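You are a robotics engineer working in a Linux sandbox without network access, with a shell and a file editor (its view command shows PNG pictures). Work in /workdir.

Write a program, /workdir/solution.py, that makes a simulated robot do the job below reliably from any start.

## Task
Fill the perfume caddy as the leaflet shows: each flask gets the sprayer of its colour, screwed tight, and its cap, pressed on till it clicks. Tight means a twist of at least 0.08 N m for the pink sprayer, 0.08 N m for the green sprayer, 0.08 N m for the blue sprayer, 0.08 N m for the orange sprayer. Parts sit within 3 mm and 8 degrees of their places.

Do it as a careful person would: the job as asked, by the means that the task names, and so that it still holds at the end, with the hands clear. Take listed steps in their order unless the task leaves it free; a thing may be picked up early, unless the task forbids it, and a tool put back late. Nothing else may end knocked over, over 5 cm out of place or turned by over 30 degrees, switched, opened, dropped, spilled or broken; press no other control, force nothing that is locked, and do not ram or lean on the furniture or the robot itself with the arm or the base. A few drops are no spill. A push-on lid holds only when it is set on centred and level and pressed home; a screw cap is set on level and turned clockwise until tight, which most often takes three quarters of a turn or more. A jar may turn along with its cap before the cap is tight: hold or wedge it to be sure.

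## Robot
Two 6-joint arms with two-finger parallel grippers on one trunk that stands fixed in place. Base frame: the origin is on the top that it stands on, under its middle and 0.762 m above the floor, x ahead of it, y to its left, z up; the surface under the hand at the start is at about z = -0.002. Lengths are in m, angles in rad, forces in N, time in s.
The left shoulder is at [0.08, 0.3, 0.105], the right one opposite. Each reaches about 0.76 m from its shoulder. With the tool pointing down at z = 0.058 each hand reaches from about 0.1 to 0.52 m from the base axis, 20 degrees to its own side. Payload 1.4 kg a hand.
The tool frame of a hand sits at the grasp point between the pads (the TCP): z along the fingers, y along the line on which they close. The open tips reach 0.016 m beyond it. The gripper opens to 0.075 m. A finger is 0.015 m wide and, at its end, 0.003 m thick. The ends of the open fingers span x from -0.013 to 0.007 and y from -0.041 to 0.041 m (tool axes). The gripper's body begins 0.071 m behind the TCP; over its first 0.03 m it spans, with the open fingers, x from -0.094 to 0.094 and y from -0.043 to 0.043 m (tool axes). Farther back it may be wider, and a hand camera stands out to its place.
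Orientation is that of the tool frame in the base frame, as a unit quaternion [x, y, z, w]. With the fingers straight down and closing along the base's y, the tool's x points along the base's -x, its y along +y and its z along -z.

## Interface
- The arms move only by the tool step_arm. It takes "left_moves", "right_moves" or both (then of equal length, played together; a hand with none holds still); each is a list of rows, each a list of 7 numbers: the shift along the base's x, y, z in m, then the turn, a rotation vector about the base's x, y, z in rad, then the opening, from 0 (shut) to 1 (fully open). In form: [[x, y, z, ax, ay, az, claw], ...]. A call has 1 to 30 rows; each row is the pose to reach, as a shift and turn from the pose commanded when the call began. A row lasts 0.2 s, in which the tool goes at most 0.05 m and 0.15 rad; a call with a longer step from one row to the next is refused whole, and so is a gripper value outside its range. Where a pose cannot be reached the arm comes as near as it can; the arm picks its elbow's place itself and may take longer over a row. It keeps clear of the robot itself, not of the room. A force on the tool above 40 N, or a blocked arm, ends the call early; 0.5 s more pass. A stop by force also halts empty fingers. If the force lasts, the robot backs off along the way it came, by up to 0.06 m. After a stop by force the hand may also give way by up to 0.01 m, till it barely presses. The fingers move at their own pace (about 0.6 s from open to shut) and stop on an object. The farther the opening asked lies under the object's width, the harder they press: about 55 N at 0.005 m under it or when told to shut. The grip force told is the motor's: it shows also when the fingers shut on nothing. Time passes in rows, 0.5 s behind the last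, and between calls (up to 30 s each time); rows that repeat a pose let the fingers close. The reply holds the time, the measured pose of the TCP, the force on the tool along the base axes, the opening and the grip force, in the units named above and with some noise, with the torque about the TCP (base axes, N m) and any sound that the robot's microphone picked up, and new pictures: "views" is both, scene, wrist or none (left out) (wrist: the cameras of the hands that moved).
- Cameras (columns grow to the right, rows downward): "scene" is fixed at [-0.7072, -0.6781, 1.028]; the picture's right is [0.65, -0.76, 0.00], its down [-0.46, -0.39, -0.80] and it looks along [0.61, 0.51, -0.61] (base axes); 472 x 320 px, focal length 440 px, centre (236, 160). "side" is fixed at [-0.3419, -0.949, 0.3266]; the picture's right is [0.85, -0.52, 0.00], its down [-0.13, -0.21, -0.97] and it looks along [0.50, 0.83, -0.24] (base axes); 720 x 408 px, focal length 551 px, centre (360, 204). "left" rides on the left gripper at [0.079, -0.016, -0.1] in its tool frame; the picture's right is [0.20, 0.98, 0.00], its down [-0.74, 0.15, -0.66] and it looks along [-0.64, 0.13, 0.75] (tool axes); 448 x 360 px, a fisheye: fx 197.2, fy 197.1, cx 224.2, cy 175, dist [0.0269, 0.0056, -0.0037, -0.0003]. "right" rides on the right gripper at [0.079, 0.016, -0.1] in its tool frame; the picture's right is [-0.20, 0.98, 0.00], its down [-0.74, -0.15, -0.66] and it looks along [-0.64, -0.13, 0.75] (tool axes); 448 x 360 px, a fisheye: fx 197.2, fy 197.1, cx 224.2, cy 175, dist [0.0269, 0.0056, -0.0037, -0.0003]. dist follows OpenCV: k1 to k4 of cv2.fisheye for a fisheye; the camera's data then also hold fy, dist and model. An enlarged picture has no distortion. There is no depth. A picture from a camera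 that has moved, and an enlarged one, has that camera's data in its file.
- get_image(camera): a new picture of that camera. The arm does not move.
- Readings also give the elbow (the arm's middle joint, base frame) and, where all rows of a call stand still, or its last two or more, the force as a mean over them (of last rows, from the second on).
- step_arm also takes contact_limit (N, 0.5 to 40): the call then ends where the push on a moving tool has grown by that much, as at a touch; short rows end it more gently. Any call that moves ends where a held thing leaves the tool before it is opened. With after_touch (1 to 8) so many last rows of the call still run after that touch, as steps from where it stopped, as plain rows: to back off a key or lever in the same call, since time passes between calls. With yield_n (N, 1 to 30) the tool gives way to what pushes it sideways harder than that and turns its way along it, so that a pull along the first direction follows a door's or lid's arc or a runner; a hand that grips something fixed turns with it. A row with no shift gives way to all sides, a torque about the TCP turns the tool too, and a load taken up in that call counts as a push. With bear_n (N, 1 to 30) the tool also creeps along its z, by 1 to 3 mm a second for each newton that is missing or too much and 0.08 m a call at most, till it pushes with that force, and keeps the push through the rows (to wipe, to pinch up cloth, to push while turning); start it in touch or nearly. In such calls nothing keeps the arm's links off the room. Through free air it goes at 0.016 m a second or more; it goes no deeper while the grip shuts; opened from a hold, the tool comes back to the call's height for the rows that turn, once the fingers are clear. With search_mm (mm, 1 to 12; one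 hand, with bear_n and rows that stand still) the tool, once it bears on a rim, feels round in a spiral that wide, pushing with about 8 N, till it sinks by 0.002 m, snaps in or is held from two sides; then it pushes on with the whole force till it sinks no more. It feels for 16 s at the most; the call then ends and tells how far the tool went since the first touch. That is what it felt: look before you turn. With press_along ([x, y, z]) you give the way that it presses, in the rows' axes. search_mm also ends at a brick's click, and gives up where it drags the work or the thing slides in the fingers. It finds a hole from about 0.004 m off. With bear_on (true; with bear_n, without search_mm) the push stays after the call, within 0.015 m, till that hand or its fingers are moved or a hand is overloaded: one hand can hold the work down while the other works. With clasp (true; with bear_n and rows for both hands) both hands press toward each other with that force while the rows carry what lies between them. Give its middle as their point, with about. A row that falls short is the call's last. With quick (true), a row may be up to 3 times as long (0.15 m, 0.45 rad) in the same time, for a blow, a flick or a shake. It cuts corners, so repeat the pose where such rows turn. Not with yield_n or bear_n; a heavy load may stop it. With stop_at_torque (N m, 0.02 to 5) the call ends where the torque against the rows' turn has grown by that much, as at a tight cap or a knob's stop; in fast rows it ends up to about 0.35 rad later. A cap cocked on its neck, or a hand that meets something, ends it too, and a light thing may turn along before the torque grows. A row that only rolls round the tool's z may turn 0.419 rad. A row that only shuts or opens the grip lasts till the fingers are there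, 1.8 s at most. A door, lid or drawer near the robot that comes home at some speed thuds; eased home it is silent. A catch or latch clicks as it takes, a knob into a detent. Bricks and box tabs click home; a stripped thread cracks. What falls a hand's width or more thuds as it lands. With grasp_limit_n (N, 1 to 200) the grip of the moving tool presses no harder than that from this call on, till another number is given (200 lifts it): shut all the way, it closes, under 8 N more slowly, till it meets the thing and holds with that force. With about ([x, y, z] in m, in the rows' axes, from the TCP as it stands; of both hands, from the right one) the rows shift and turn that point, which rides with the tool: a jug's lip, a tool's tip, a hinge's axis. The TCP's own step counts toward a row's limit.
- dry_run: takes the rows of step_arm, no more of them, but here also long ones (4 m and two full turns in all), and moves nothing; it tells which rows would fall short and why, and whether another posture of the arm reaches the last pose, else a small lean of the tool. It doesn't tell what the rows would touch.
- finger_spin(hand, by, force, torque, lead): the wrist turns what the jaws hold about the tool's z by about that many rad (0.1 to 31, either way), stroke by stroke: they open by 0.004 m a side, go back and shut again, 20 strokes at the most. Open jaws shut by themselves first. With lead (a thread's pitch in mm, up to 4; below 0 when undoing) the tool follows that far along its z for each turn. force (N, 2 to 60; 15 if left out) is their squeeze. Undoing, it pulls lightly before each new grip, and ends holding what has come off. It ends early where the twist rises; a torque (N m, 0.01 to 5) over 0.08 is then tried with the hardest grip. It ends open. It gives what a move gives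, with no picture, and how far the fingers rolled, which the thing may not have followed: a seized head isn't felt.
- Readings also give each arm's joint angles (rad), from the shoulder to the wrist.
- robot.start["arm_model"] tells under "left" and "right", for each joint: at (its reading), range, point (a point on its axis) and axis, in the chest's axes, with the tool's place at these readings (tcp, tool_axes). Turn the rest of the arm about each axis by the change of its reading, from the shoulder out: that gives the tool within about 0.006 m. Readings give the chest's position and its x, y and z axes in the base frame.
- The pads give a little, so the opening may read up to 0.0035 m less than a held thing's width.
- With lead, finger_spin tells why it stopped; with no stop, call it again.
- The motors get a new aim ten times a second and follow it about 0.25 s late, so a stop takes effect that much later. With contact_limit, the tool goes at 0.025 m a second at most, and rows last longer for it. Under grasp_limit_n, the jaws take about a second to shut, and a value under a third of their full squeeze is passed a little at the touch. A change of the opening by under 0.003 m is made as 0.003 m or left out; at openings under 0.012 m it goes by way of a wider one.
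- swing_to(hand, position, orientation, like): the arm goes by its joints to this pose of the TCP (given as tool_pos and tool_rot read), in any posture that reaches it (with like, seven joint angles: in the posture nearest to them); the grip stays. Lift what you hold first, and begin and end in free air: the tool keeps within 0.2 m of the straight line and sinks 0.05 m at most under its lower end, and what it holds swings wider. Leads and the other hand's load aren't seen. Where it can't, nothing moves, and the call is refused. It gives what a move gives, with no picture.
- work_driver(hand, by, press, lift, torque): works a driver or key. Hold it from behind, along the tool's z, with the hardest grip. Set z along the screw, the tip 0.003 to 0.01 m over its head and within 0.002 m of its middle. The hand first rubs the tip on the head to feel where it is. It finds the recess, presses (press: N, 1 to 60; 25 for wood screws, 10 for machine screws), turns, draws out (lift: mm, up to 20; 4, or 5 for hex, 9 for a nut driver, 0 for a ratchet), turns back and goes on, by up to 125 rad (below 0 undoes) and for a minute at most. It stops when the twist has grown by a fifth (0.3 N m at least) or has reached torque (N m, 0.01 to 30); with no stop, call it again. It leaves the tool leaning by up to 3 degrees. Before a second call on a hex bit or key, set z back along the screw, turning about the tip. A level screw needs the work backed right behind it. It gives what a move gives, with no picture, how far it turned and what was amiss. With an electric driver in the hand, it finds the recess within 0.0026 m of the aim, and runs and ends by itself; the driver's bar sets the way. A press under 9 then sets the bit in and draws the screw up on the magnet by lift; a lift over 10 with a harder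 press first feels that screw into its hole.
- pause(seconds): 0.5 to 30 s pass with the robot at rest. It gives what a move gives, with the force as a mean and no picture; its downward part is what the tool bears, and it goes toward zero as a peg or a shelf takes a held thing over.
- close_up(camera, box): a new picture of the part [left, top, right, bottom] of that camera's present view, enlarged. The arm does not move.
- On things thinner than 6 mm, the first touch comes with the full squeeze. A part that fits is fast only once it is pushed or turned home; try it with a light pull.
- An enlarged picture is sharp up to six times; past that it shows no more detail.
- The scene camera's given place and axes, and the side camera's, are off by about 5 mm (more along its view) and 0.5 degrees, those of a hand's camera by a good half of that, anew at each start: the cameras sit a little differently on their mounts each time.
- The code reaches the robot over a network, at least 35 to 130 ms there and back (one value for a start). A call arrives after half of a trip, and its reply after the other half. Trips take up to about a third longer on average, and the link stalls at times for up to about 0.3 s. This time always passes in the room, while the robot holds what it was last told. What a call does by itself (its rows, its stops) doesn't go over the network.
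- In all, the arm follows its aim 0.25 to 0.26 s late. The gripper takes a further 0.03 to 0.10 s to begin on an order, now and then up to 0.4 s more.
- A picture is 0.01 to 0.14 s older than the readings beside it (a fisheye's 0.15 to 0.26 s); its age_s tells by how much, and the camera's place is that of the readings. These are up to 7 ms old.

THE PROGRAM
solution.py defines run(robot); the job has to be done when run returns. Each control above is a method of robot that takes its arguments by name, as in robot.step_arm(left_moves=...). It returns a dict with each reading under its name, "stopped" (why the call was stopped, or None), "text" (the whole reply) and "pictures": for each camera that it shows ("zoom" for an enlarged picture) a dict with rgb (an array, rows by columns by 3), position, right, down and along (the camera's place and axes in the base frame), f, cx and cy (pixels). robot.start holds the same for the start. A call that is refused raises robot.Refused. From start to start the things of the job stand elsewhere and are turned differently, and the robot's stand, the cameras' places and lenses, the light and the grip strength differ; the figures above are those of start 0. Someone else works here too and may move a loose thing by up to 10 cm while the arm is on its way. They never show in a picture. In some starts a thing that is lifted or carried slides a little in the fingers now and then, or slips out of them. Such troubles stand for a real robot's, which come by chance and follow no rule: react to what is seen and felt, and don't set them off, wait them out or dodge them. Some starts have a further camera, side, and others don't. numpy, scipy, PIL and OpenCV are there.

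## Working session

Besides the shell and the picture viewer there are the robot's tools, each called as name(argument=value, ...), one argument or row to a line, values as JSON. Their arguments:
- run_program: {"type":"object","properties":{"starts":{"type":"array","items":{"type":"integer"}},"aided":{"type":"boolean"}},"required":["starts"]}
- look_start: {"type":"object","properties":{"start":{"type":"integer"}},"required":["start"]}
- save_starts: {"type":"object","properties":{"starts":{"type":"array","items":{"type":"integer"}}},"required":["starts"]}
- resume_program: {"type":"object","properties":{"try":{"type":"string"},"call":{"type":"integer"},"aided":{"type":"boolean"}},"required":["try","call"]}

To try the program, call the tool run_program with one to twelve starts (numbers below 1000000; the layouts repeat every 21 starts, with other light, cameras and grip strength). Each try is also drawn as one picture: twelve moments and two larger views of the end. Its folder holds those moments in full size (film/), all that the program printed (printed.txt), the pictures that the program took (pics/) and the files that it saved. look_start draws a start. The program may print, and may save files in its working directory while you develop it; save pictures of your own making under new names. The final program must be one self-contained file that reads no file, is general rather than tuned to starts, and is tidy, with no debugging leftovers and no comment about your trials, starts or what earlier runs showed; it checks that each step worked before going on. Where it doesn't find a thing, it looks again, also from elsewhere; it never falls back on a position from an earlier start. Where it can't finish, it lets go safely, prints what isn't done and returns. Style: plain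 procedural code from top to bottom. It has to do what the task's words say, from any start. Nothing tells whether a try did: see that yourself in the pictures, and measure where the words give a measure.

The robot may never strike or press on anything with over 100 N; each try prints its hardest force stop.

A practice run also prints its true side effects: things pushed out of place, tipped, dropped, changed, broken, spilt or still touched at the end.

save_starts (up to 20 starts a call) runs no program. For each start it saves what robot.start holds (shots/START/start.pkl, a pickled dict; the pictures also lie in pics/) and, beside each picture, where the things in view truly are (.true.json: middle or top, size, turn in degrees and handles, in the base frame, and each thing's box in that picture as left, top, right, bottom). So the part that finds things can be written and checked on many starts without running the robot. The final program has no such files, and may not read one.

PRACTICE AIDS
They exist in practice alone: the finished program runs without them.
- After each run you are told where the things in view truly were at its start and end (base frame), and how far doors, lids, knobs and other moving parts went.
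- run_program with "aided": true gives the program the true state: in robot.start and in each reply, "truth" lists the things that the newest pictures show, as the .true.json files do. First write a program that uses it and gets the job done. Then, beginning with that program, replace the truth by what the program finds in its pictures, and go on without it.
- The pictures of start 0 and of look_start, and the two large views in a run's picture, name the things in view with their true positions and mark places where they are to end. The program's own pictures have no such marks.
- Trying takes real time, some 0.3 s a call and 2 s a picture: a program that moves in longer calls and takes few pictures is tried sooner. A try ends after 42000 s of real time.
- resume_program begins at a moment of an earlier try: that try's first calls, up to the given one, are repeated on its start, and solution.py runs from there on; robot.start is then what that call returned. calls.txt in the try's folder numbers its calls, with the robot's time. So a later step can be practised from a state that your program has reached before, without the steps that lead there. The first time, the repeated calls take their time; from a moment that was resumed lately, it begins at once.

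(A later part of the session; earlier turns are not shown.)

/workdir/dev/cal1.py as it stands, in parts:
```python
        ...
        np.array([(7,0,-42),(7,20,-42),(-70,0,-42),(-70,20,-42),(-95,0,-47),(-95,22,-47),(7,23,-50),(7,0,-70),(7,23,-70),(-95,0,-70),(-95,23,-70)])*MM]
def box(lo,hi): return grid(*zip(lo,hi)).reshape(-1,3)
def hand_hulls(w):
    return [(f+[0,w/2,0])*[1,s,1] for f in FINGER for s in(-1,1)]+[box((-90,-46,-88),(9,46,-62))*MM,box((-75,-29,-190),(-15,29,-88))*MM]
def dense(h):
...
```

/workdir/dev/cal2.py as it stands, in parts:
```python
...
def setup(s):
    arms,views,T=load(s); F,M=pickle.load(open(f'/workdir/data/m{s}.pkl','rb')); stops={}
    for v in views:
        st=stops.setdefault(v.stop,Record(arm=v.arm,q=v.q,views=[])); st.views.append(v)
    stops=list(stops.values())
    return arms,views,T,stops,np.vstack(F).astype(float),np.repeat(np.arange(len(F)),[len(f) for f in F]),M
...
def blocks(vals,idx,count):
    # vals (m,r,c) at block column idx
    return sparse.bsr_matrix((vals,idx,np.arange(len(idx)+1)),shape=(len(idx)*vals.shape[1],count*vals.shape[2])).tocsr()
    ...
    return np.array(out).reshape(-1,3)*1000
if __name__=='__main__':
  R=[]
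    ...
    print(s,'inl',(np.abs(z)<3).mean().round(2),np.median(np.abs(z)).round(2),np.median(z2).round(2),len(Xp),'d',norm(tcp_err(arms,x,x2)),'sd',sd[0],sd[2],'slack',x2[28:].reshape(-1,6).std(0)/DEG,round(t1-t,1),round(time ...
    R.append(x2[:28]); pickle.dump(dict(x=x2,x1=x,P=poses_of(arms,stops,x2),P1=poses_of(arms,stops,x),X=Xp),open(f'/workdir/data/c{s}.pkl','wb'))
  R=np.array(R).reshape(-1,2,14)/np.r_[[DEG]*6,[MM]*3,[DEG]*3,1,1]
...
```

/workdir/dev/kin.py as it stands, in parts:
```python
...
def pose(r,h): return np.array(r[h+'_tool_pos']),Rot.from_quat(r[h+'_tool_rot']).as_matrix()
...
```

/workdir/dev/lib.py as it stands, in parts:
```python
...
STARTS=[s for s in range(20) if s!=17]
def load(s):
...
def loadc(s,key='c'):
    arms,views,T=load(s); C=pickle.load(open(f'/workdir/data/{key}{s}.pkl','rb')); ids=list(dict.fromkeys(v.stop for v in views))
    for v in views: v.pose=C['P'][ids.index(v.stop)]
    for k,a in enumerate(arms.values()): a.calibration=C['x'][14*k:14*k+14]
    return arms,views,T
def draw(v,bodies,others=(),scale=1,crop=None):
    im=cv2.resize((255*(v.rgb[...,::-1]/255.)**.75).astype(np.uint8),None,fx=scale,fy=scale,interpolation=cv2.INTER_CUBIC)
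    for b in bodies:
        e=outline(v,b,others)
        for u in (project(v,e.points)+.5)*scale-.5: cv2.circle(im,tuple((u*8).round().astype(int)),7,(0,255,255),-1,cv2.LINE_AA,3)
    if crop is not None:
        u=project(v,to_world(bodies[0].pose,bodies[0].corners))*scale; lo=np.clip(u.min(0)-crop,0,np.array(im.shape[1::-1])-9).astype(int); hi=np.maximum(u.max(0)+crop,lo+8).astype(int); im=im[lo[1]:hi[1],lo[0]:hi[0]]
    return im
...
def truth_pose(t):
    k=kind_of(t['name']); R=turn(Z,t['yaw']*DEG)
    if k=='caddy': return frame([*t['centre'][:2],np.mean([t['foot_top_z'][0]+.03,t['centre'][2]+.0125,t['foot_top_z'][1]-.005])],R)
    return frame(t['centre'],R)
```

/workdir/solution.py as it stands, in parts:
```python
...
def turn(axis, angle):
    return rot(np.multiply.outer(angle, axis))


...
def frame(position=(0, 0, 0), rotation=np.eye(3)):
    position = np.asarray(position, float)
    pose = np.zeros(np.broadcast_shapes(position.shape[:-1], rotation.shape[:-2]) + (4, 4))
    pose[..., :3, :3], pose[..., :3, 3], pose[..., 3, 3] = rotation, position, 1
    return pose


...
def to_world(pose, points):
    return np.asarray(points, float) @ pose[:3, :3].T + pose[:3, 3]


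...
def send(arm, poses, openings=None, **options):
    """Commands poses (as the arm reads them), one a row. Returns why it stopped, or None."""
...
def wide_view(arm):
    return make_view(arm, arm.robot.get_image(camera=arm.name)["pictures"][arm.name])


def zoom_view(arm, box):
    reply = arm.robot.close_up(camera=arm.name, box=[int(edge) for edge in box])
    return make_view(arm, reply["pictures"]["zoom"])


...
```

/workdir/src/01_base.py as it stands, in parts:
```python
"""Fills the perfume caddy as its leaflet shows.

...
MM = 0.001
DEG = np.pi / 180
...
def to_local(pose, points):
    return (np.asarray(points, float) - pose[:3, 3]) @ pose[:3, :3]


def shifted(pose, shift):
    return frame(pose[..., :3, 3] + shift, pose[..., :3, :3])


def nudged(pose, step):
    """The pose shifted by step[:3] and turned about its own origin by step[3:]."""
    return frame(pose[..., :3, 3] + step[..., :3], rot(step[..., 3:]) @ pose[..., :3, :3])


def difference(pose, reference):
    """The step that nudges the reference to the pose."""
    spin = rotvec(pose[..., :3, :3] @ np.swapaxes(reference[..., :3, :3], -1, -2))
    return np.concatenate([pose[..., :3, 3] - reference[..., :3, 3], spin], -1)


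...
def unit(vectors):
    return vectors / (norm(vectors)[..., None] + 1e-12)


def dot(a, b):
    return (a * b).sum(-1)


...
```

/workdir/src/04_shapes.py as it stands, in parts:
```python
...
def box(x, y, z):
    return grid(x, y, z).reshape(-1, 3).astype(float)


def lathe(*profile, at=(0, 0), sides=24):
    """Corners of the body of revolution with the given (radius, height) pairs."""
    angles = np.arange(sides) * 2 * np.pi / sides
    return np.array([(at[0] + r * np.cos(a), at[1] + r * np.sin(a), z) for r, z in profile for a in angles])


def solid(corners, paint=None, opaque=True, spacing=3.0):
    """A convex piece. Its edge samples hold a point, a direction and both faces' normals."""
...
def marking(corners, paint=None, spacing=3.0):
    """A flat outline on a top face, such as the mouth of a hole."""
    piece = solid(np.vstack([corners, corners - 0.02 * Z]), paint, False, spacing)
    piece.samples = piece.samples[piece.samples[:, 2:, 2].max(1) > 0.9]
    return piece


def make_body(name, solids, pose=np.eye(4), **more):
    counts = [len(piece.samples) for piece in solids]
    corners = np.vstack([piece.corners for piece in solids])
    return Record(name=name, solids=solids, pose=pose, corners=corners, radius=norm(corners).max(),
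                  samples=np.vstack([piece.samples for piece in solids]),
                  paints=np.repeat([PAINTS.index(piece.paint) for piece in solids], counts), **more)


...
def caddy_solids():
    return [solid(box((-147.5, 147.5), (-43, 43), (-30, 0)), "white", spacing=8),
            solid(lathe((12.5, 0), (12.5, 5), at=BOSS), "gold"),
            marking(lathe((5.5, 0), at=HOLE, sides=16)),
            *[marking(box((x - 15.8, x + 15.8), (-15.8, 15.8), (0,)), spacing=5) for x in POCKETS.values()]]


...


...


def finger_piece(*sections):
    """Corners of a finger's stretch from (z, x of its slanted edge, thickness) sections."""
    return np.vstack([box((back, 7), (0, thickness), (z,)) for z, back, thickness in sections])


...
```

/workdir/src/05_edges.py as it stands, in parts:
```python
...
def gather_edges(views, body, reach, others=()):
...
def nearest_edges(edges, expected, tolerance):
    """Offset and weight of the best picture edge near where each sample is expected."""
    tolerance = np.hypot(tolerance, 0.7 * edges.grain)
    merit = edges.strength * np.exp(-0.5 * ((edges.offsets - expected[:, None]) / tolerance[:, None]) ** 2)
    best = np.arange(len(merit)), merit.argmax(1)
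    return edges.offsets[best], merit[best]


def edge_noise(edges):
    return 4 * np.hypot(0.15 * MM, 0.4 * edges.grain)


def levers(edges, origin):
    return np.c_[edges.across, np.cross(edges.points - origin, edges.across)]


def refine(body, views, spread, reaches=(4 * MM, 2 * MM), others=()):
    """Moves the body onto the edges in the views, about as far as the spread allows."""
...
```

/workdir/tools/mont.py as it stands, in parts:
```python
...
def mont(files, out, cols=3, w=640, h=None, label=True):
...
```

View /tmp/m.png

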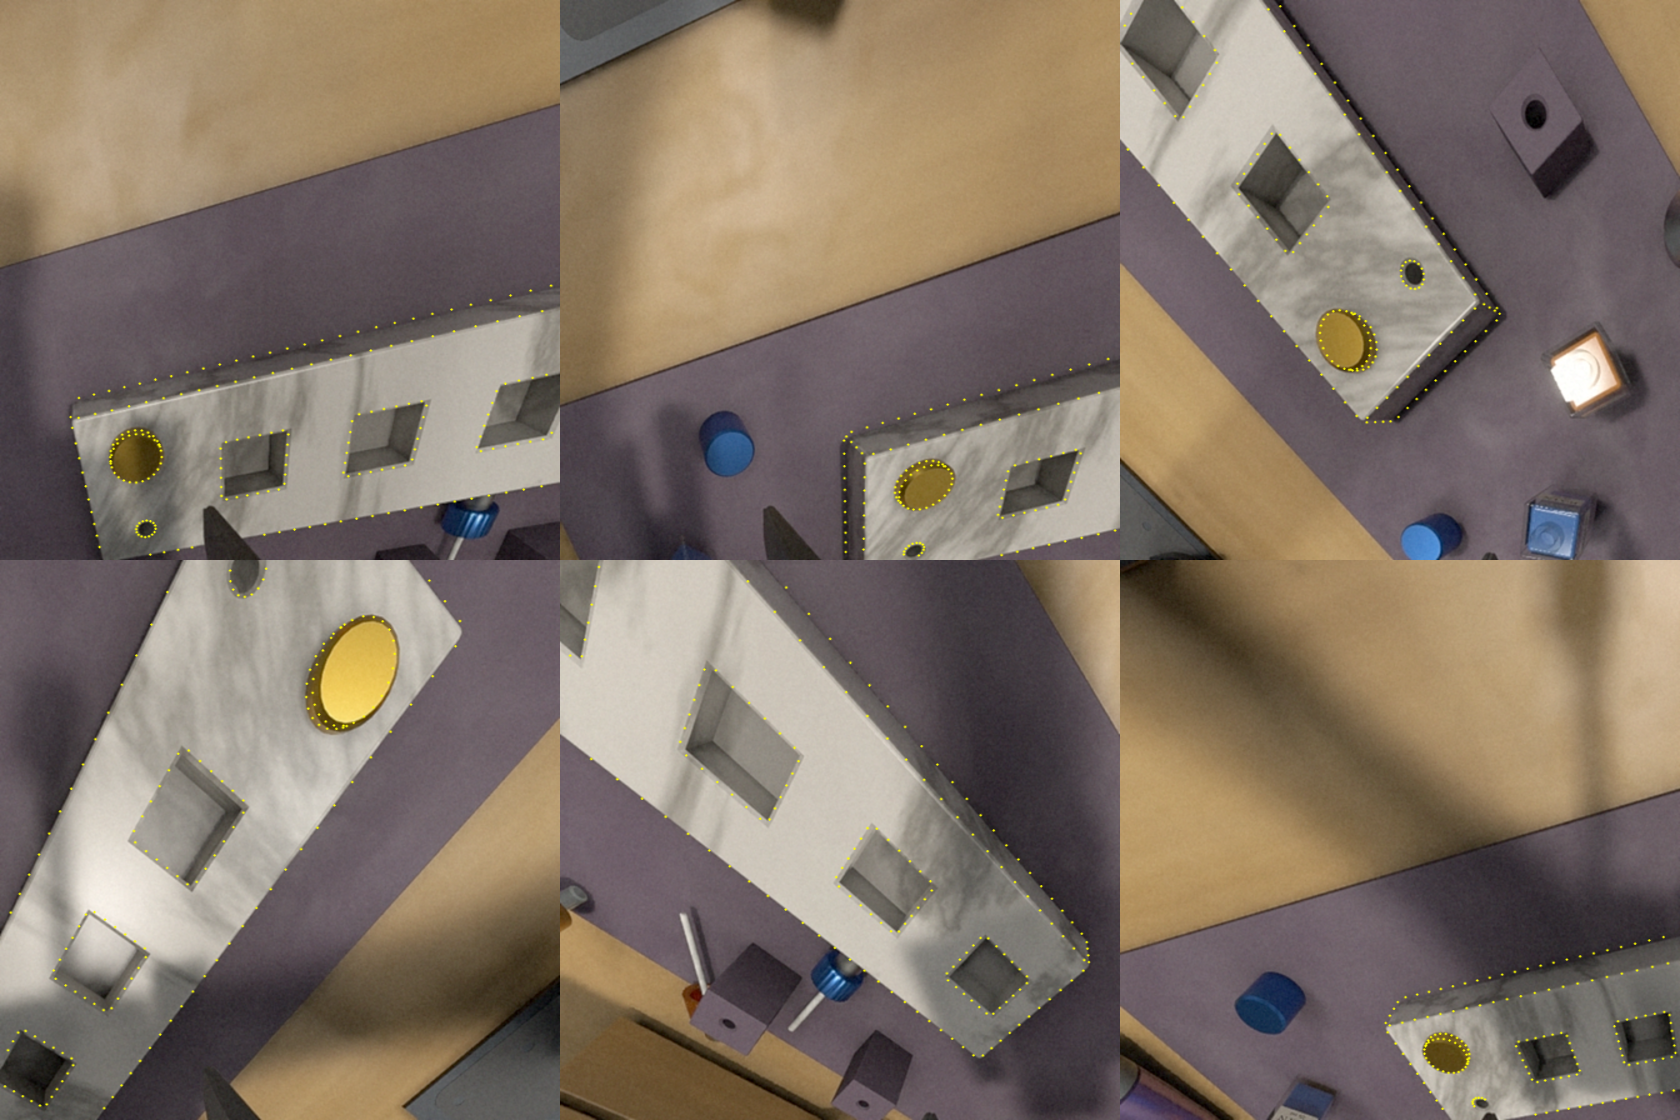

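```bash
cd /workdir
python3 - <<'E'
s=open('src/04_shapes.py').read()
s=s.replace('''def finger_piece''','''STANDS = [(-381, 105, 20), (-306, 105, 20), (-111, 105, 20), (-36, 105, 20), (125, 105, -5)]


def board_solids():
    corners = [lathe((12, -36), (12, -30), at=(x, y), sides=12) for x in (-490.5, 305.5) for y in (-93, 133)]
    return [solid(np.vstack(corners), "purple", spacing=16),
            *[solid(box((x - 14, x + 14), (y - 14, y + 14), (-30, top)), spacing=8) for x, y, top in STANDS],
            *[marking(lathe((3.2, top), at=(x, y), sides=12)) for x, y, top in STANDS]]


def finger_piece''')
open('src/04_shapes.py','w').write(s)
E
cat > dev/cal3.py <<'E'
_n3=__name__; __name__='x'; exec(open('/workdir/dev/cal2.py').read()); __name__=_n3
def pair_terms(P,F,own,M,sc):
    n=len(P); I,J=own[M.T]; sig=np.hypot(*F[M.T,3]); mult=np.sqrt(np.bincount(M.ravel())[M].mean(1))
    a=(P[I,:3,:3]@F[M[:,0],:3,None])[...,0]; b=(P[J,:3,:3]@F[M[:,1],:3,None])[...,0]; t=P[J,:3,3]-P[I,:3,3]
    N=np.sqrt((dot(np.cross(a,t),np.cross(a,t))+dot(np.cross(b,t),np.cross(b,t)))/2)[:,None]
    g=np.cross(a,b)/N; e=dot(g,t); g-=unit(t)*dot(g,unit(t))[:,None]
    s2=np.hypot(sig,sc); w=1/(1+(e/s2/2)**2)/s2/mult
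    A=blocks((np.c_[-g,np.cross(a,np.cross(b,t))/N]*w[:,None])[:,None],I,n)+blocks((np.c_[g,np.cross(b,np.cross(t,a))/N]*w[:,None])[:,None],J,n)
    return (A.T@A).toarray(),A.T@(e*w)
def free_ba(s,P,rig,stops,F,own,M,reaches):
    n=len(P); P0=P.copy(); W=np.tile([.01]*3+[.02]*3,n)**-2.
    for reach in reaches:
        for st,p in zip(stops,P):
            for v in st.views: v.pose=p
        Es=[gather_edges([v for v in st.views if v.tag in('wide','tile')],rig,reach) for st in stops]; Pl=P.copy()
        for tol in np.geomspace(.5,.12,5)*reach:
            H,g=pair_terms(P,F,own,M,0); d=difference(P,Pl); ms=[]
            for k,e in enumerate(Es):
                if e is None: continue
                J=-levers(e,Pl[k,:3,3]); o,m=nearest_edges(e,J@d[k],tol); w=J.T*m/edge_noise(e)**2; ms.append(m)
                H[6*k:6*k+6,6*k:6*k+6]+=w@J; g[6*k:6*k+6]+=w@(J@d[k]-o)
            P=nudged(P,-np.linalg.solve(H+np.diag(W),g+W*difference(P,P0).ravel()).reshape(n,6))
    for st,p in zip(stops,P):
        for v in st.views: v.pose=p
    return P,H,np.concatenate(ms).mean()
if __name__=='__main__':
    G=pickle.load(open('/workdir/data/caddy.pkl','rb')); ALL=[]
    for s in STARTS:
        arms,views,T,stops,F,own,M=setup(s); C=pickle.load(open(f'/workdir/data/c{s}.pkl','rb'))
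        for k,a in enumerate(arms.values()): a.calibration=C['x'][14*k:14*k+14]
        for st,p in zip(stops,C['P']):
            for v in st.views: v.pose=p
        best=None
        for dx in(0,-.008,.008):
          for dy in(0,-.01,.01):
            c=make_body('c',caddy_solids(),shifted(G[s],[dx,dy,0])); sc=refine(c,[v for v in views if v.tag=='wide'],np.r_[.01,.01,.005,.01,.01,.03],(8*MM,4*MM))
            if best is None or sc>best[0]: best=(sc,c.pose)
            if best[0]>.55: break
          if best[0]>.55: break
        rig=make_body('rig',caddy_solids()+board_solids(),best[1]); refine(rig,[v for v in views if v.tag=='wide'],np.r_[.01,.01,.005,.01,.01,.03],(6*MM,4*MM))
        P,H,m=free_ba(s,C['P'],rig,stops,F,own,M,(6*MM,4*MM,3*MM))
        d=difference(P,C['P']); print(s,round(m,2),d[:,:3].std(0)*1000,d[:,3:].std(0)/DEG,flush=True)
        pickle.dump(dict(P=P,H=H,x=C['x'],rig=rig.pose,true=truth_pose(T['perfume caddy']),Q=[st.q for st in stops],left=[st.arm.name=='left' for st in stops],mount=[a.mount for a in arms.values()]),open(f'/workdir/data/f{s}.pkl','wb'))
        if s==3: mont([draw(v,[rig],scale=1.5) for v in views if v.tag=='tile' and v.stop[1] in(4,7,8)][:12],'/tmp/m.png',4,420)
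E
python3 dev/cal3.py
```

```text
Traceback (most recent call last):
  File "/workdir/dev/cal3.py", line 36, in <module>
    c=make_body('c',caddy_solids(),shifted(G[s],[dx,dy,0])); sc=refine(c,[v for v in views if v.tag=='wide'],np.r_[.01,.01,.005,.01,.01,.03],(8*MM,4*MM))
                    ~~~~~~~~~~~~^^
  File "/workdir/src/04_shapes.py", line 90, in caddy_solids
    return [solid(box((-147.5, 147.5), (-43, 43), (-30, 0)), "white", spacing=8),
                  ~~~^^^^^^^^^^^^^^^^^^^^^^^^^^^^^^^^^^^^^^
TypeError: box() takes 2 positional arguments but 3 were given
```

View /tmp/m.png

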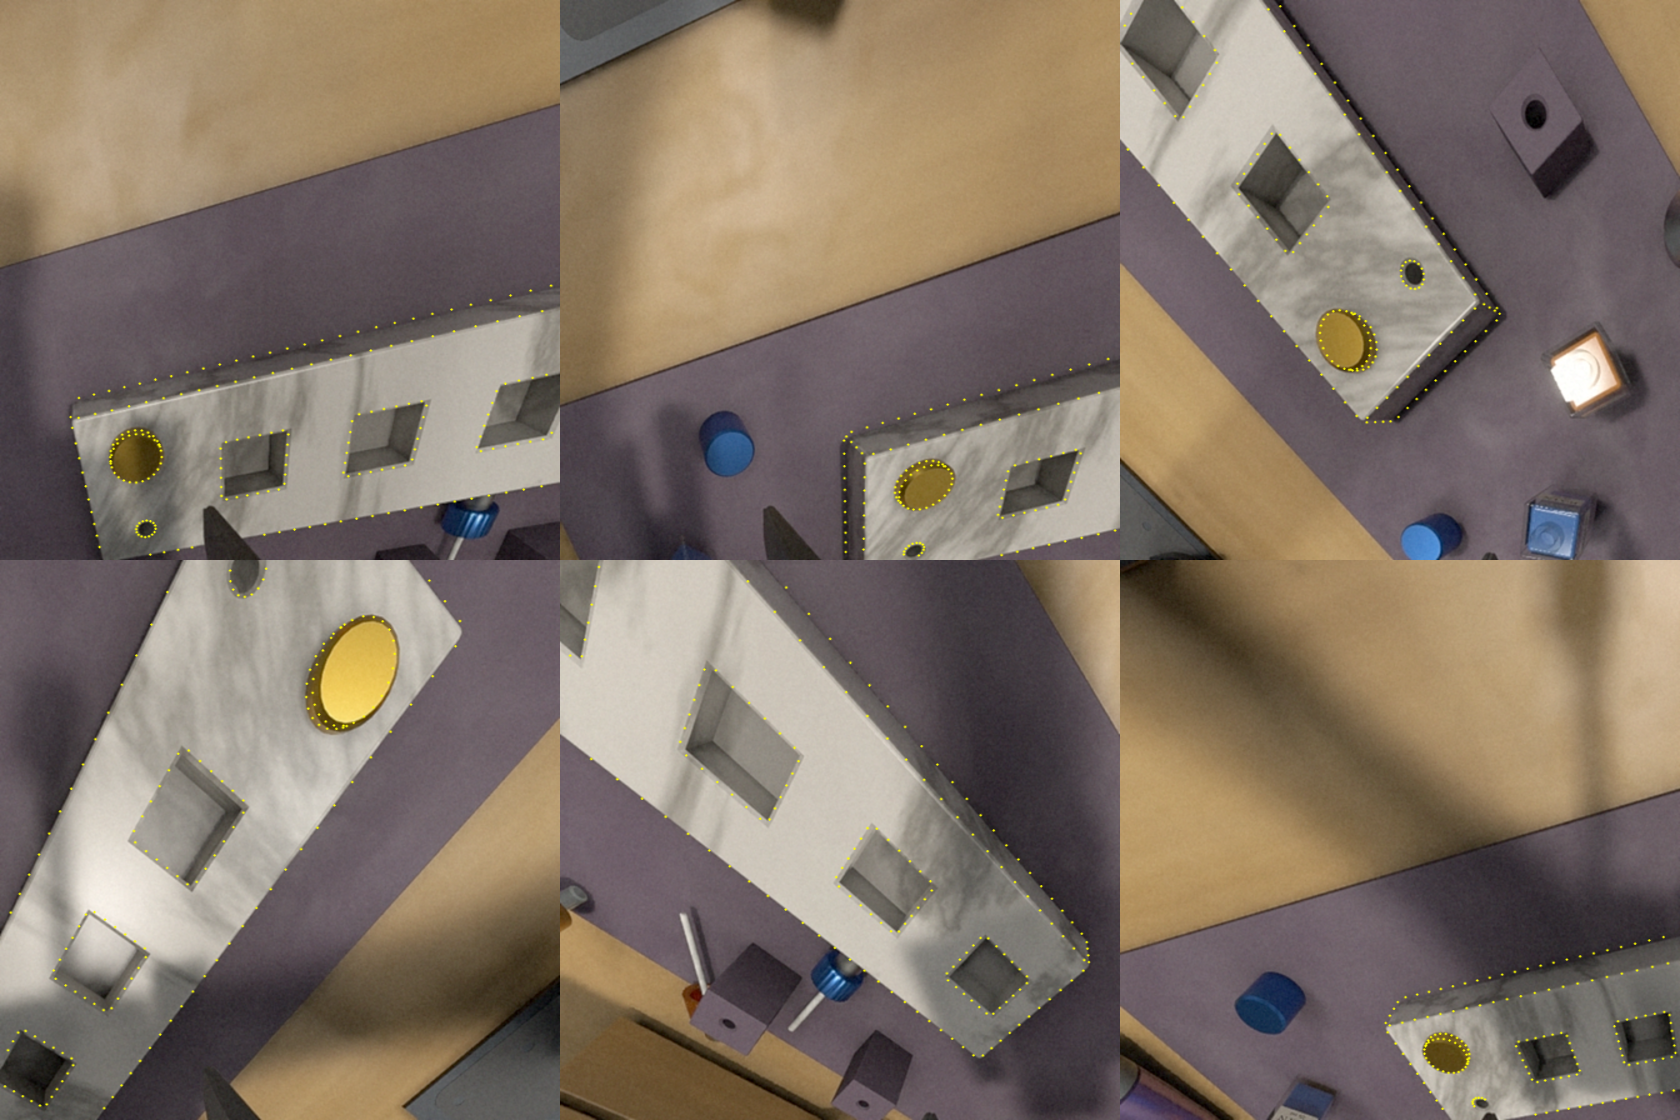

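```bash
cd /workdir && sed -i 's/def box(lo,hi)/def box2(lo,hi)/; s/\[box((-90,-46/[box2((-90,-46/; s/,box((-75,-29/,box2((-75,-29/' dev/cal1.py && rm /tmp/m.png && python3 dev/cal3.py
```

```text
0 0.64 [1.38 2.34 1.37] [0.26 0.24 0.11]
1 0.64 [1.04 1.01 0.8 ] [0.18 0.24 0.11]
2 0.62 [1.05 1.49 0.78] [0.17 0.21 0.1 ]
3 0.63 [0.98 1.23 1.13] [0.28 0.22 0.15]
4 0.62 [1.25 1.19 0.99] [0.25 0.31 0.09]
5 0.63 [1.12 2.17 0.86] [0.24 0.22 0.1 ]
6 0.62 [0.91 1.62 0.64] [0.17 0.16 0.12]
7 0.63 [0.89 1.95 0.66] [0.19 0.14 0.09]
8 0.61 [0.83 1.05 1.08] [0.22 0.25 0.09]
9 0.63 [0.94 1.08 0.8 ] [0.23 0.25 0.09]
10 0.62 [0.98 1.36 1.  ] [0.25 0.24 0.1 ]
11 0.62 [1.23 1.26 0.87] [0.24 0.24 0.08]
12 0.63 [1.05 1.41 0.69] [0.26 0.23 0.07]
13 0.63 [0.99 1.15 0.73] [0.24 0.21 0.1 ]
14 0.64 [0.84 1.43 1.23] [0.32 0.22 0.09]
15 0.64 [0.83 1.12 0.94] [0.31 0.26 0.09]
16 0.64 [1.39 2.59 1.29] [0.17 0.21 0.08]
18 0.63 [0.84 1.89 0.67] [0.17 0.14 0.1 ]
19 0.64 [1.02 1.66 0.97] [0.2  0.25 0.07]
```

```bash
cd /workdir && cat >> dev/lib.py <<'E'
def local_edges(views,body,reach,others=()):
    e=gather_edges(views,body,reach,others)
    if e is None: return None
    e.points=to_local(body.pose,e.points); e.across=e.across@body.pose[:3,:3]; return e
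def cat_edges(L):
    L=[vars(e) for e in L if e is not None]; return Record(**{k:np.concatenate([e[k] for e in L]) for k in L[0]})
def sub_edges(e,m): return Record(**{k:v[m] for k,v in vars(e).items()})
def extents(body,E,tols=(1.5,1,.7,.5,.4,.3,.3,.3)):
    own=np.repeat(np.arange(len(body.solids)),[len(p.samples) for p in body.solids])[E.index]
    for k,p in enumerate(body.solids):
        e=sub_edges(E,own==k)
        if len(e.points)<10: continue
        half=np.ptp(p.corners,axis=0)/2; J=np.c_[e.across,e.across*(e.points-p.middle)/half*(half>.0003)]; x=np.zeros(6)
        for tol in np.repeat(tols,3):
            o,m=nearest_edges(e,J@x,tol*MM); w=J.T*m/edge_noise(e)**2; x=np.linalg.solve(w@J+np.eye(6)*1e6,w@o)
        print(k,p.paint,len(o),'merit %.2f'%m.mean(),'mid',(p.middle+x[:3])*1000,'half',(half+x[3:])*1000,'z',(p.middle[2]+x[2]+np.r_[-1,1]*(half[2]+x[5]))*1000)
E
cat > /tmp/a.py <<'E'
exec(open('dev/lib.py').read())
L=[]
for s in STARTS:
    arms,views,T=loadc(s,'f'); rig=make_body('rig',caddy_solids()+board_solids(),pickle.load(open(f'data/f{s}.pkl','rb'))['rig'])
    e=local_edges([v for v in views if v.tag!='wide'],rig,3*MM); L.append(sub_edges(e,e.grain<.5*MM))
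    if s==3: mont([draw(v,[rig],scale=1.5) for v in views if v.tag=='tile' and v.stop[1] in(4,7,8)][:8],'/tmp/m.png',4,420)
extents(rig,cat_edges(L))
E
python3 /tmp/a.py; cp /tmp/a.py dev/rigdims.py
```

```text
0 white 1457 merit 0.72 mid [  0.49  -0.02 -13.99] half [147.11  42.69  12.92] z [-26.91  -1.07]
1 gold 313 merit 0.52 mid [121.9  -19.4    2.13] half [11.33 13.1   3.9 ] z [-1.77  6.03]
2 None 122 merit 0.76 mid [120.27  25.47  -1.31] half [4.27 4.17 0.01] z [-1.32 -1.3 ]
3 None 48 merit 0.71 mid [-116.34   -0.77   -0.92] half [15.72 15.03  0.01] z [-0.93 -0.91]
4 None 115 merit 0.68 mid [-57.1   -0.07  -1.33] half [14.85 14.62  0.01] z [-1.34 -1.32]
5 None 26 merit 0.70 mid [ 2.97 -0.74 -0.8 ] half [14.93 15.06  0.01] z [-0.81 -0.79]
6 None 63 merit 0.86 mid [62.77 -0.17 -1.38] half [14.79 14.76  0.01] z [-1.39 -1.37]
7 purple 3142 merit 0.64 mid [-92.16  19.76 -31.  ] half [409.64 124.86   1.59] z [-32.59 -29.41]
8 None 794 merit 0.65 mid [-381.2   105.13   -4.53] half [13.86 13.86 24.8 ] z [-29.34  20.27]
9 None 651 merit 0.68 mid [-306.04  104.95   -4.51] half [13.82 13.85 24.88] z [-29.39  20.37]
10 None 1619 merit 0.68 mid [-111.67  105.32   -4.4 ] half [13.91 13.82 24.78] z [-29.18  20.39]
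11 None 2422 merit 0.68 mid [-36.6  105.1   -4.21] half [13.87 13.8  24.75] z [-28.96  20.55]
12 None 1100 merit 0.24 mid [124.42 104.79 -16.62] half [14.39 13.77 11.64] z [-28.26  -4.98]
13 None 224 merit 0.85 mid [-381.13  105.13   19.55] half [2.94 2.92 0.01] z [19.54 19.56]
14 None 135 merit 0.81 mid [-305.99  104.94   19.73] half [2.97 2.95 0.01] z [19.72 19.74]
15 None 423 merit 0.61 mid [-111.66  105.52   19.56] half [2.97 2.8  0.01] z [19.55 19.57]
16 None 731 merit 0.72 mid [-36.51 105.23  19.79] half [2.92 2.85 0.01] z [19.78 19.8 ]
17 None 419 merit 0.24 mid [122.83 104.9   -4.78] half [3.87 4.65 0.01] z [-4.79 -4.77]
```

View /tmp/m.png

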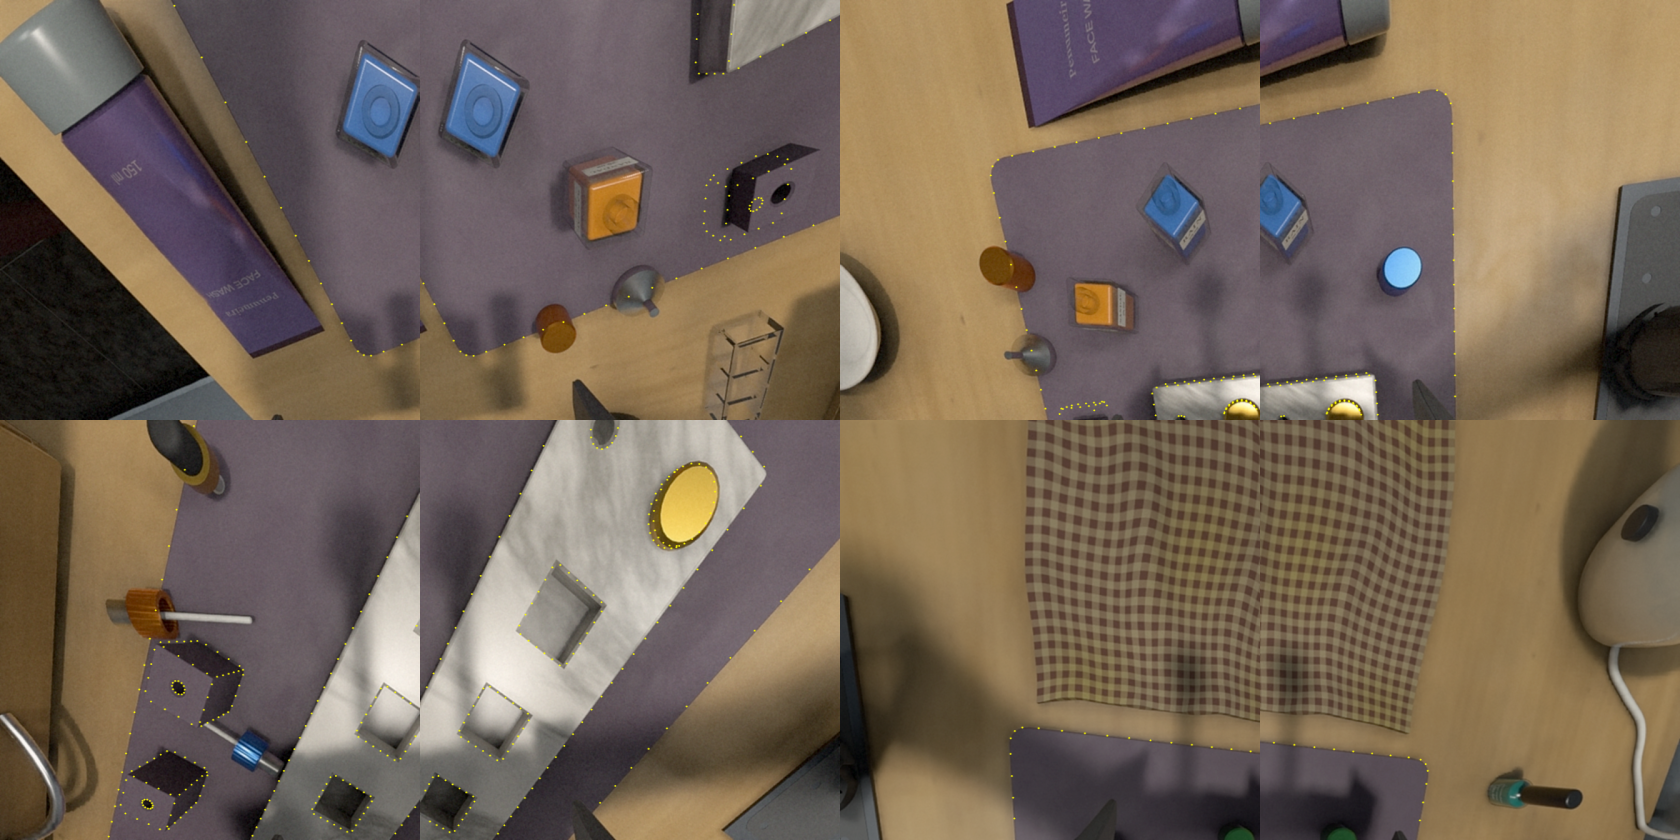

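```bash
cd /workdir && python3 - <<'E'
s=open('dev/survey_collect.py').read()
s=s.replace("""            c=[]
""","""            c=[]; cd=truth['perfume caddy']; CP=frame(cd['centre'],turn(Z,cd['yaw']*DEG))
            parts=[dict(name=n_,centre=to_world(CP,np.array(p)*MM)) for n_,p in dict(p0=(-117,0,10),p1=(-57,0,10),p2=(3,0,10),p3=(63,0,10),boss=(120,-19,10),hole=(120,25,10),low=(120,105,5)).items()]
""")
s=s.replace("""            o=arms[""","""            if (n,k) in (('right',0),('right',7),('right',8),('left',7),('left',8),('left',1)):
                for op in (1,.6,.35,.15,0):
                    send(a,[a.command]*4,op); vs.append(('tips',zoom_view(a,[154,100,294,240]))); vs.append(('fingers',wide_view(a)))
                    if op<.5: vs.append(('tips',zoom_view(a,[186,110,262,186])))
                send(a,[a.command]*5,1.)
            o=arms[""")
open('dev/survey_collect2.py','w').write(s)
E
cat src/0[123]*.py dev/survey_collect2.py > solution.py
```

```text
(no output)
```

run_program(
  starts=[21,22,24,26],
  aided=true,
)

```text
start 21: the program ran to its end; ended at 177 s after 283 calls; force stops 0; side effects: none; picture: runs/009_start21/film.png
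truly, at the start (base frame, m): pink scent flask middle [0.311, 0.293, 0.035], turned 40.0 degrees; green scent flask middle [0.28, 0.167, 0.035], turned -23.0 degrees; blue scent flask middle [0.432, -0.437, 0.035], turned -158.0 degrees; orange scent flask middle [0.262, -0.395, 0.035], turned -132.0 degrees; little funnel middle [0.457, -0.231, 0.017], turned 124.0 degrees; dropper middle [0.278, -0.338, 0.028], turned -47.0 degrees; pink sprayer middle [0.262, 0.29, 0.012], turned -156.0 degrees; pink flask cap middle [0.406, 0.298, 0.015], turned 74.0 degrees; green sprayer middle [0.239, 0.214, 0.012], turned -109.0 degrees; green flask cap middle [0.431, 0.239, 0.015], turned -92.0 degrees; blue sprayer middle [0.395, -0.09, 0.012], turned 123.0 degrees; blue flask cap middle [0.318, -0.383, 0.015], turned -69.0 degrees; orange sprayer middle [0.373, -0.046, 0.012], turned -178.0 degrees; orange flask cap middle [0.254, -0.454, 0.015], turned -147.0 degrees; lipstick stand middle [0.55, -0.256, 0.01], turned 91.0 degrees; perfume caddy middle [0.299, -0.155, 0.019], turned -89.0 degrees
truly, at the end (base frame, m): pink scent flask middle [0.311, 0.293, 0.035], turned 40.0 degrees; green scent flask middle [0.28, 0.167, 0.035], turned -23.0 degrees; blue scent flask middle [0.432, -0.437, 0.035], turned -158.0 degrees; orange scent flask middle [0.262, -0.395, 0.035], turned -132.0 degrees; little funnel middle [0.457, -0.231, 0.017], turned 124.0 degrees; dropper middle [0.278, -0.338, 0.028], turned -47.0 degrees; pink sprayer middle [0.262, 0.29, 0.012], turned -156.0 degrees; pink flask cap middle [0.406, 0.298, 0.015], turned 74.0 degrees; green sprayer middle [0.239, 0.214, 0.012], turned -109.0 degrees; blue sprayer middle [0.395, -0.09, 0.012],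 turned 123.0 degrees; blue flask cap middle [0.318, -0.383, 0.015], turned -69.0 degrees; orange sprayer middle [0.373, -0.046, 0.012], turned -178.0 degrees; orange flask cap middle [0.254, -0.454, 0.015], turned -147.0 degrees; face wash tube cap middle [0.255, -0.518, 0.027], turned 89.0 degrees; checked cloth middle [0.301, 0.477, -0.001], its own corners [[0.201, 0.362, -0.001], [0.407, 0.369, -0.001], [0.396, 0.583, 0.001], [0.188, 0.572, -0.002]], 98% lying open; face wash tube middle [0.337, -0.519, 0.012], turned 89.0 degrees

start 22: the program ran to its end; ended at 166 s after 283 calls; force stops 0; side effects: none; picture: runs/009_start22/film.png
truly, at the start (base frame, m): pink scent flask middle [0.249, 0.294, 0.039], turned 22.0 degrees; green scent flask middle [0.269, 0.123, 0.039], turned 149.0 degrees; blue scent flask middle [0.264, -0.464, 0.039], turned -96.0 degrees; orange scent flask middle [0.206, -0.429, 0.039], turned 162.0 degrees; little funnel middle [0.364, -0.361, 0.023], turned -98.0 degrees; dropper middle [0.422, -0.113, 0.031], turned 75.0 degrees; pink sprayer middle [0.408, 0.086, 0.015], turned -92.0 degrees; pink flask cap middle [0.461, 0.278, 0.019], turned 174.0 degrees; green sprayer middle [0.37, 0.277, 0.015], turned 3.0 degrees; green flask cap middle [0.351, 0.181, 0.019], turned 167.0 degrees; blue sprayer middle [0.404, -0.275, 0.009], turned 87.0 degrees; blue flask cap middle [0.287, -0.405, 0.019], turned -110.0 degrees; orange sprayer middle [0.419, -0.164, 0.015], turned -51.0 degrees; orange flask cap middle [0.352, -0.453, 0.019], turned 29.0 degrees; nail polish cap middle [0.54, 0.275, 0.044], turned -90.0 degrees; perfume caddy middle [0.27, -0.181, 0.022], turned -96.0 degrees
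truly, at the end (base frame, m): pink scent flask middle [0.249, 0.294, 0.039], turned 22.0 degrees; green scent flask middle [0.269, 0.123, 0.039], turned 149.0 degrees; blue scent flask middle [0.264, -0.464, 0.039], turned -96.0 degrees; orange scent flask middle [0.206, -0.429, 0.039], turned 162.0 degrees; little funnel middle [0.364, -0.361, 0.023], turned -98.0 degrees; dropper middle [0.422, -0.113, 0.031], turned 75.0 degrees; pink sprayer middle [0.408, 0.086, 0.015], turned -92.0 degrees; pink flask cap middle [0.461, 0.278, 0.019], turned 174.0 degrees; green sprayer middle [0.37, 0.277, 0.015], turned 3.0 degrees; green flask cap middle [0.351, 0.181, 0.019], turned 167.0 degrees; blue sprayer middle [0.404, -0.275, 0.009], turned 87.0 degrees; blue flask cap middle [0.287, -0.405, 0.019], turned -110.0 degrees; orange sprayer middle [0.419, -0.164, 0.015], turned -51.0 degrees; orange flask cap middle [0.352, -0.453, 0.019], turned 29.0 degrees; face wash tube cap middle [0.178, -0.534, 0.031], turned 82.0 degrees; perfume caddy middle [0.27, -0.181, 0.022], turned -96.0 degrees

start 24: the program ran to its end; ended at 189 s after 280 calls; force stops 0; side effects: none; picture: runs/009_start24/film.png
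truly, at the start (base frame, m): pink scent flask middle [0.236, 0.145, 0.035], turned -102.0 degrees; green scent flask middle [0.291, 0.178, 0.035], turned -157.0 degrees; blue scent flask middle [0.321, -0.405, 0.035], turned -46.0 degrees; orange scent flask middle [0.376, -0.359, 0.035], turned 171.0 degrees; little funnel middle [0.451, -0.335, 0.019], turned -115.0 degrees; dropper middle [0.438, -0.2, 0.027], turned 51.0 degrees; pink sprayer middle [0.374, 0.162, 0.011], turned 150.0 degrees; pink flask cap middle [0.259, 0.249, 0.014], turned -48.0 degrees; green sprayer middle [0.344, 0.207, 0.011], turned 160.0 degrees; green flask cap middle [0.367, 0.276, 0.014], turned 89.0 degrees; blue sprayer middle [0.39, -0.091, 0.011], turned -92.0 degrees; blue flask cap middle [0.246, -0.369, 0.014], turned 87.0 degrees; orange sprayer middle [0.434, -0.14, 0.011], turned 120.0 degrees; orange flask cap middle [0.451, -0.395, 0.014], turned 174.0 degrees; nail polish cap middle [0.508, 0.25, 0.04], turned -92.0 degrees; nail polish cap middle [0.516, 0.33, 0.04], turned -83.0 degrees
truly, at the end (base frame, m): pink scent flask middle [0.236, 0.145, 0.035], turned -102.0 degrees; green scent flask middle [0.291, 0.178, 0.035], turned -157.0 degrees; blue scent flask middle [0.321, -0.405, 0.035], turned -46.0 degrees; orange scent flask middle [0.376, -0.359, 0.035], turned 171.0 degrees; little funnel middle [0.451, -0.335, 0.019], turned -115.0 degrees; dropper middle [0.438, -0.2, 0.027], turned 51.0 degrees; pink sprayer middle [0.374, 0.162, 0.011], turned 150.0 degrees; pink flask cap middle [0.259, 0.249, 0.014], turned -48.0 degrees; green sprayer middle [0.344, 0.207, 0.011], turned 160.0 degrees; blue sprayer middle [0.39, -0.091, 0.011], turned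 -92.0 degrees; blue flask cap middle [0.246, -0.369, 0.014], turned 87.0 degrees; orange sprayer middle [0.434, -0.14, 0.011], turned 120.0 degrees; orange flask cap middle [0.451, -0.395, 0.014], turned 174.0 degrees; face wash tube cap middle [0.261, -0.519, 0.026], turned 89.0 degrees; checked cloth middle [0.313, 0.475, -0.002], its own corners [[0.212, 0.361, -0.002], [0.418, 0.367, -0.002], [0.409, 0.581, 0.0], [0.201, 0.572, -0.003]], 98% lying open; face wash tube middle [0.342, -0.521, 0.011], turned 89.0 degrees

start 26: the program ran to its end; ended at 165 s after 286 calls; force stops 0; side effects: none; picture: runs/009_start26/film.png
truly, at the start (base frame, m): pink scent flask middle [0.324, 0.29, 0.036], turned 155.0 degrees; green scent flask middle [0.244, 0.188, 0.036], turned -178.0 degrees; blue scent flask middle [0.182, -0.421, 0.036], turned 76.0 degrees; orange scent flask middle [0.26, -0.422, 0.036], turned 95.0 degrees; little funnel middle [0.36, -0.202, 0.02], turned 9.0 degrees; dropper middle [0.381, -0.099, 0.028], turned 175.0 degrees; pink sprayer middle [0.389, 0.291, 0.012], turned 132.0 degrees; pink flask cap middle [0.264, 0.241, 0.015], turned -3.0 degrees; green sprayer middle [0.38, 0.196, 0.012], turned -141.0 degrees; green flask cap middle [0.439, 0.292, 0.015], turned 141.0 degrees; blue sprayer middle [0.413, -0.189, 0.012], turned -103.0 degrees; blue flask cap middle [0.34, -0.467, 0.015], turned -108.0 degrees; orange sprayer middle [0.356, -0.252, 0.012], turned -124.0 degrees; orange flask cap middle [0.41, -0.466, 0.007], turned 88.0 degrees; nail polish cap middle [0.532, 0.284, 0.041], turned -89.0 degrees; nail polish cap middle [0.514, 0.205, 0.041], turned -98.0 degrees
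truly, at the end (base frame, m): pink scent flask middle [0.324, 0.29, 0.036], turned 155.0 degrees; green scent flask middle [0.244, 0.188, 0.036], turned -178.0 degrees; blue scent flask middle [0.182, -0.421, 0.036], turned 76.0 degrees; orange scent flask middle [0.26, -0.422, 0.036], turned 95.0 degrees; little funnel middle [0.36, -0.202, 0.02], turned 9.0 degrees; dropper middle [0.381, -0.099, 0.028], turned 175.0 degrees; pink sprayer middle [0.389, 0.291, 0.012], turned 132.0 degrees; pink flask cap middle [0.264, 0.241, 0.015], turned -3.0 degrees; green sprayer middle [0.38, 0.196, 0.012], turned -141.0 degrees; green flask cap middle [0.439, 0.292, 0.015], turned 141.0 degrees; blue sprayer middle [0.413, -0.189, 0.012], turned -103.0 degrees; blue flask cap middle [0.34, -0.467, 0.015], turned -108.0 degrees; orange sprayer middle [0.356, -0.252, 0.012], turned -124.0 degrees; orange flask cap middle [0.41, -0.466, 0.007], turned 88.0 degrees; face wash tube cap middle [0.184, -0.532, 0.027], turned 83.0 degrees; face wash tube middle [0.265, -0.543, 0.012], turned 83.0 degrees
```

```bash
cd /workdir && for s in 21 22 24 26; do ln -sf ../runs/009_start$s/survey.pkl data/s$s.pkl; done
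sed -i 's/^STARTS=.*/STARTS=eval(os.environ.get("ST","[s for s in range(20) if s!=17]"))/' dev/lib.py
export ST=[21,22,24,26]; python3 dev/cal1.py; python3 dev/cal2.py | cut -c1-60
cat > /tmp/a.py <<'E'
exec(open('dev/lib.py').read())
L=[]
for s in (21,24):
    arms,views,T=loadc(s)
    for tag in ('p3','boss','hole','low'):
        V=[v for v in views if v.tag==tag]; V.sort(key=lambda v:v.lens['f'])
        L+=[v.rgb[...,::-1] for v in (V[0],V[len(V)//2])]
    L+=[v.rgb[...,::-1] for v in views if v.tag=='tips'][20:22] if s==21 else [v.rgb[...,::-1] for v in views if v.tag=='tips'][14:16]
mont(L,'/tmp/m.png',5,330)
E
python3 /tmp/a.py
```

```text
21 694.7307692307693 4513 3.6 0.5
22 758.3461538461538 5272 3.3 0.4
24 670.5 4959 3.5 0.3
26 817.8461538461538 5568 3.3 0.4
21 inl 0.31 56.65 0.65 192 d [0.5  0.37 0.75 0.75] sd [0.87 
22 inl 0.29 72.43 0.64 211 d [1.75 2.34 1.23 1.06] sd [1.07 
24 inl 0.28 67.45 0.65 186 d [0.55 0.31 1.33 1.62] sd [0.7  
26 inl 0.27 77.02 0.63 197 d [2.09 2.46 1.7  1.78] sd [0.9  
[[-0.42  0.91 -0.45  0.78 -0.76 -0.89  0.6   0.76 -1.17  0.1
 [ 0.04  0.71  0.14  0.9   0.37 -2.76  0.28 -0.25 -2.04  0.0
[[1.41 0.47 0.43 1.53 0.8  1.7  1.8  1.15 1.71 0.11 0.19 0.0
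 [1.45 0.36 0.43 2.6  1.13 2.26 1.88 1.85 2.08 0.11 0.14 0.0Traceback (most recent call last):
  File "/tmp/a.py", line 7, in <module>
    L+=[v.rgb[...,::-1] for v in (V[0],V[len(V)//2])]
                                  ~^^^
IndexError: list index out of range
```

View /tmp/m.png

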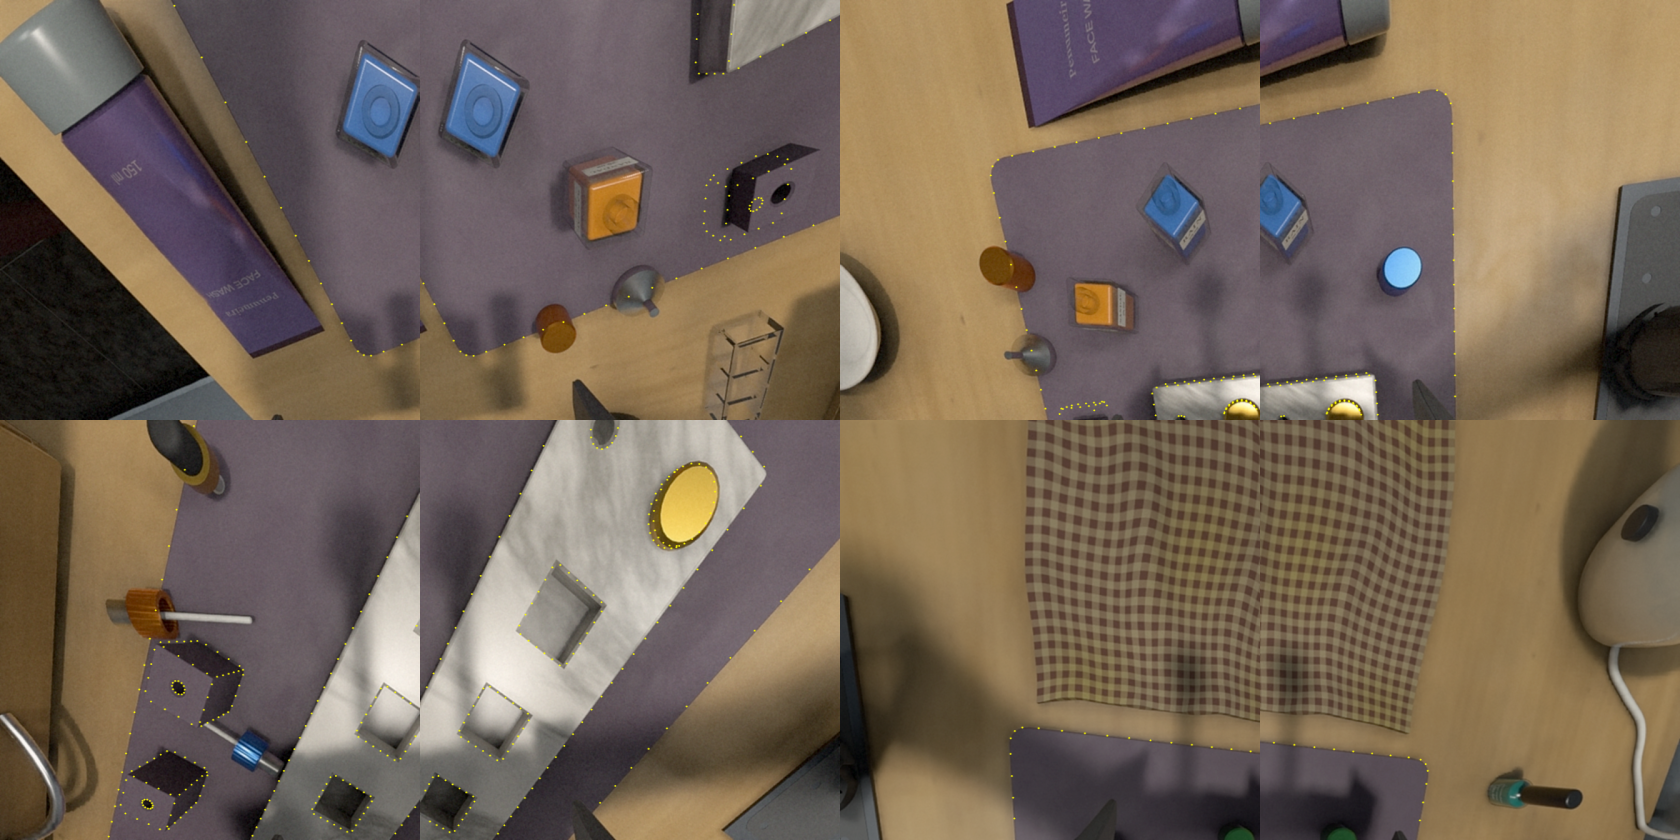

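```bash
cd /workdir && rm -f /tmp/m.png && sed -i 's/L+=\[v.rgb\[...,::-1\] for v in (V\[0\],V\[len(V)\/\/2\])\]/L+=[v.rgb[...,::-1] for v in V[:1]+V[len(V)\/\/2:][:1]]/' /tmp/a.py && python3 /tmp/a.py && sed -i '1a try: os.remove("/tmp/m.png")\nexcept OSError: pass' dev/lib.py
```

```text
(no output)
```

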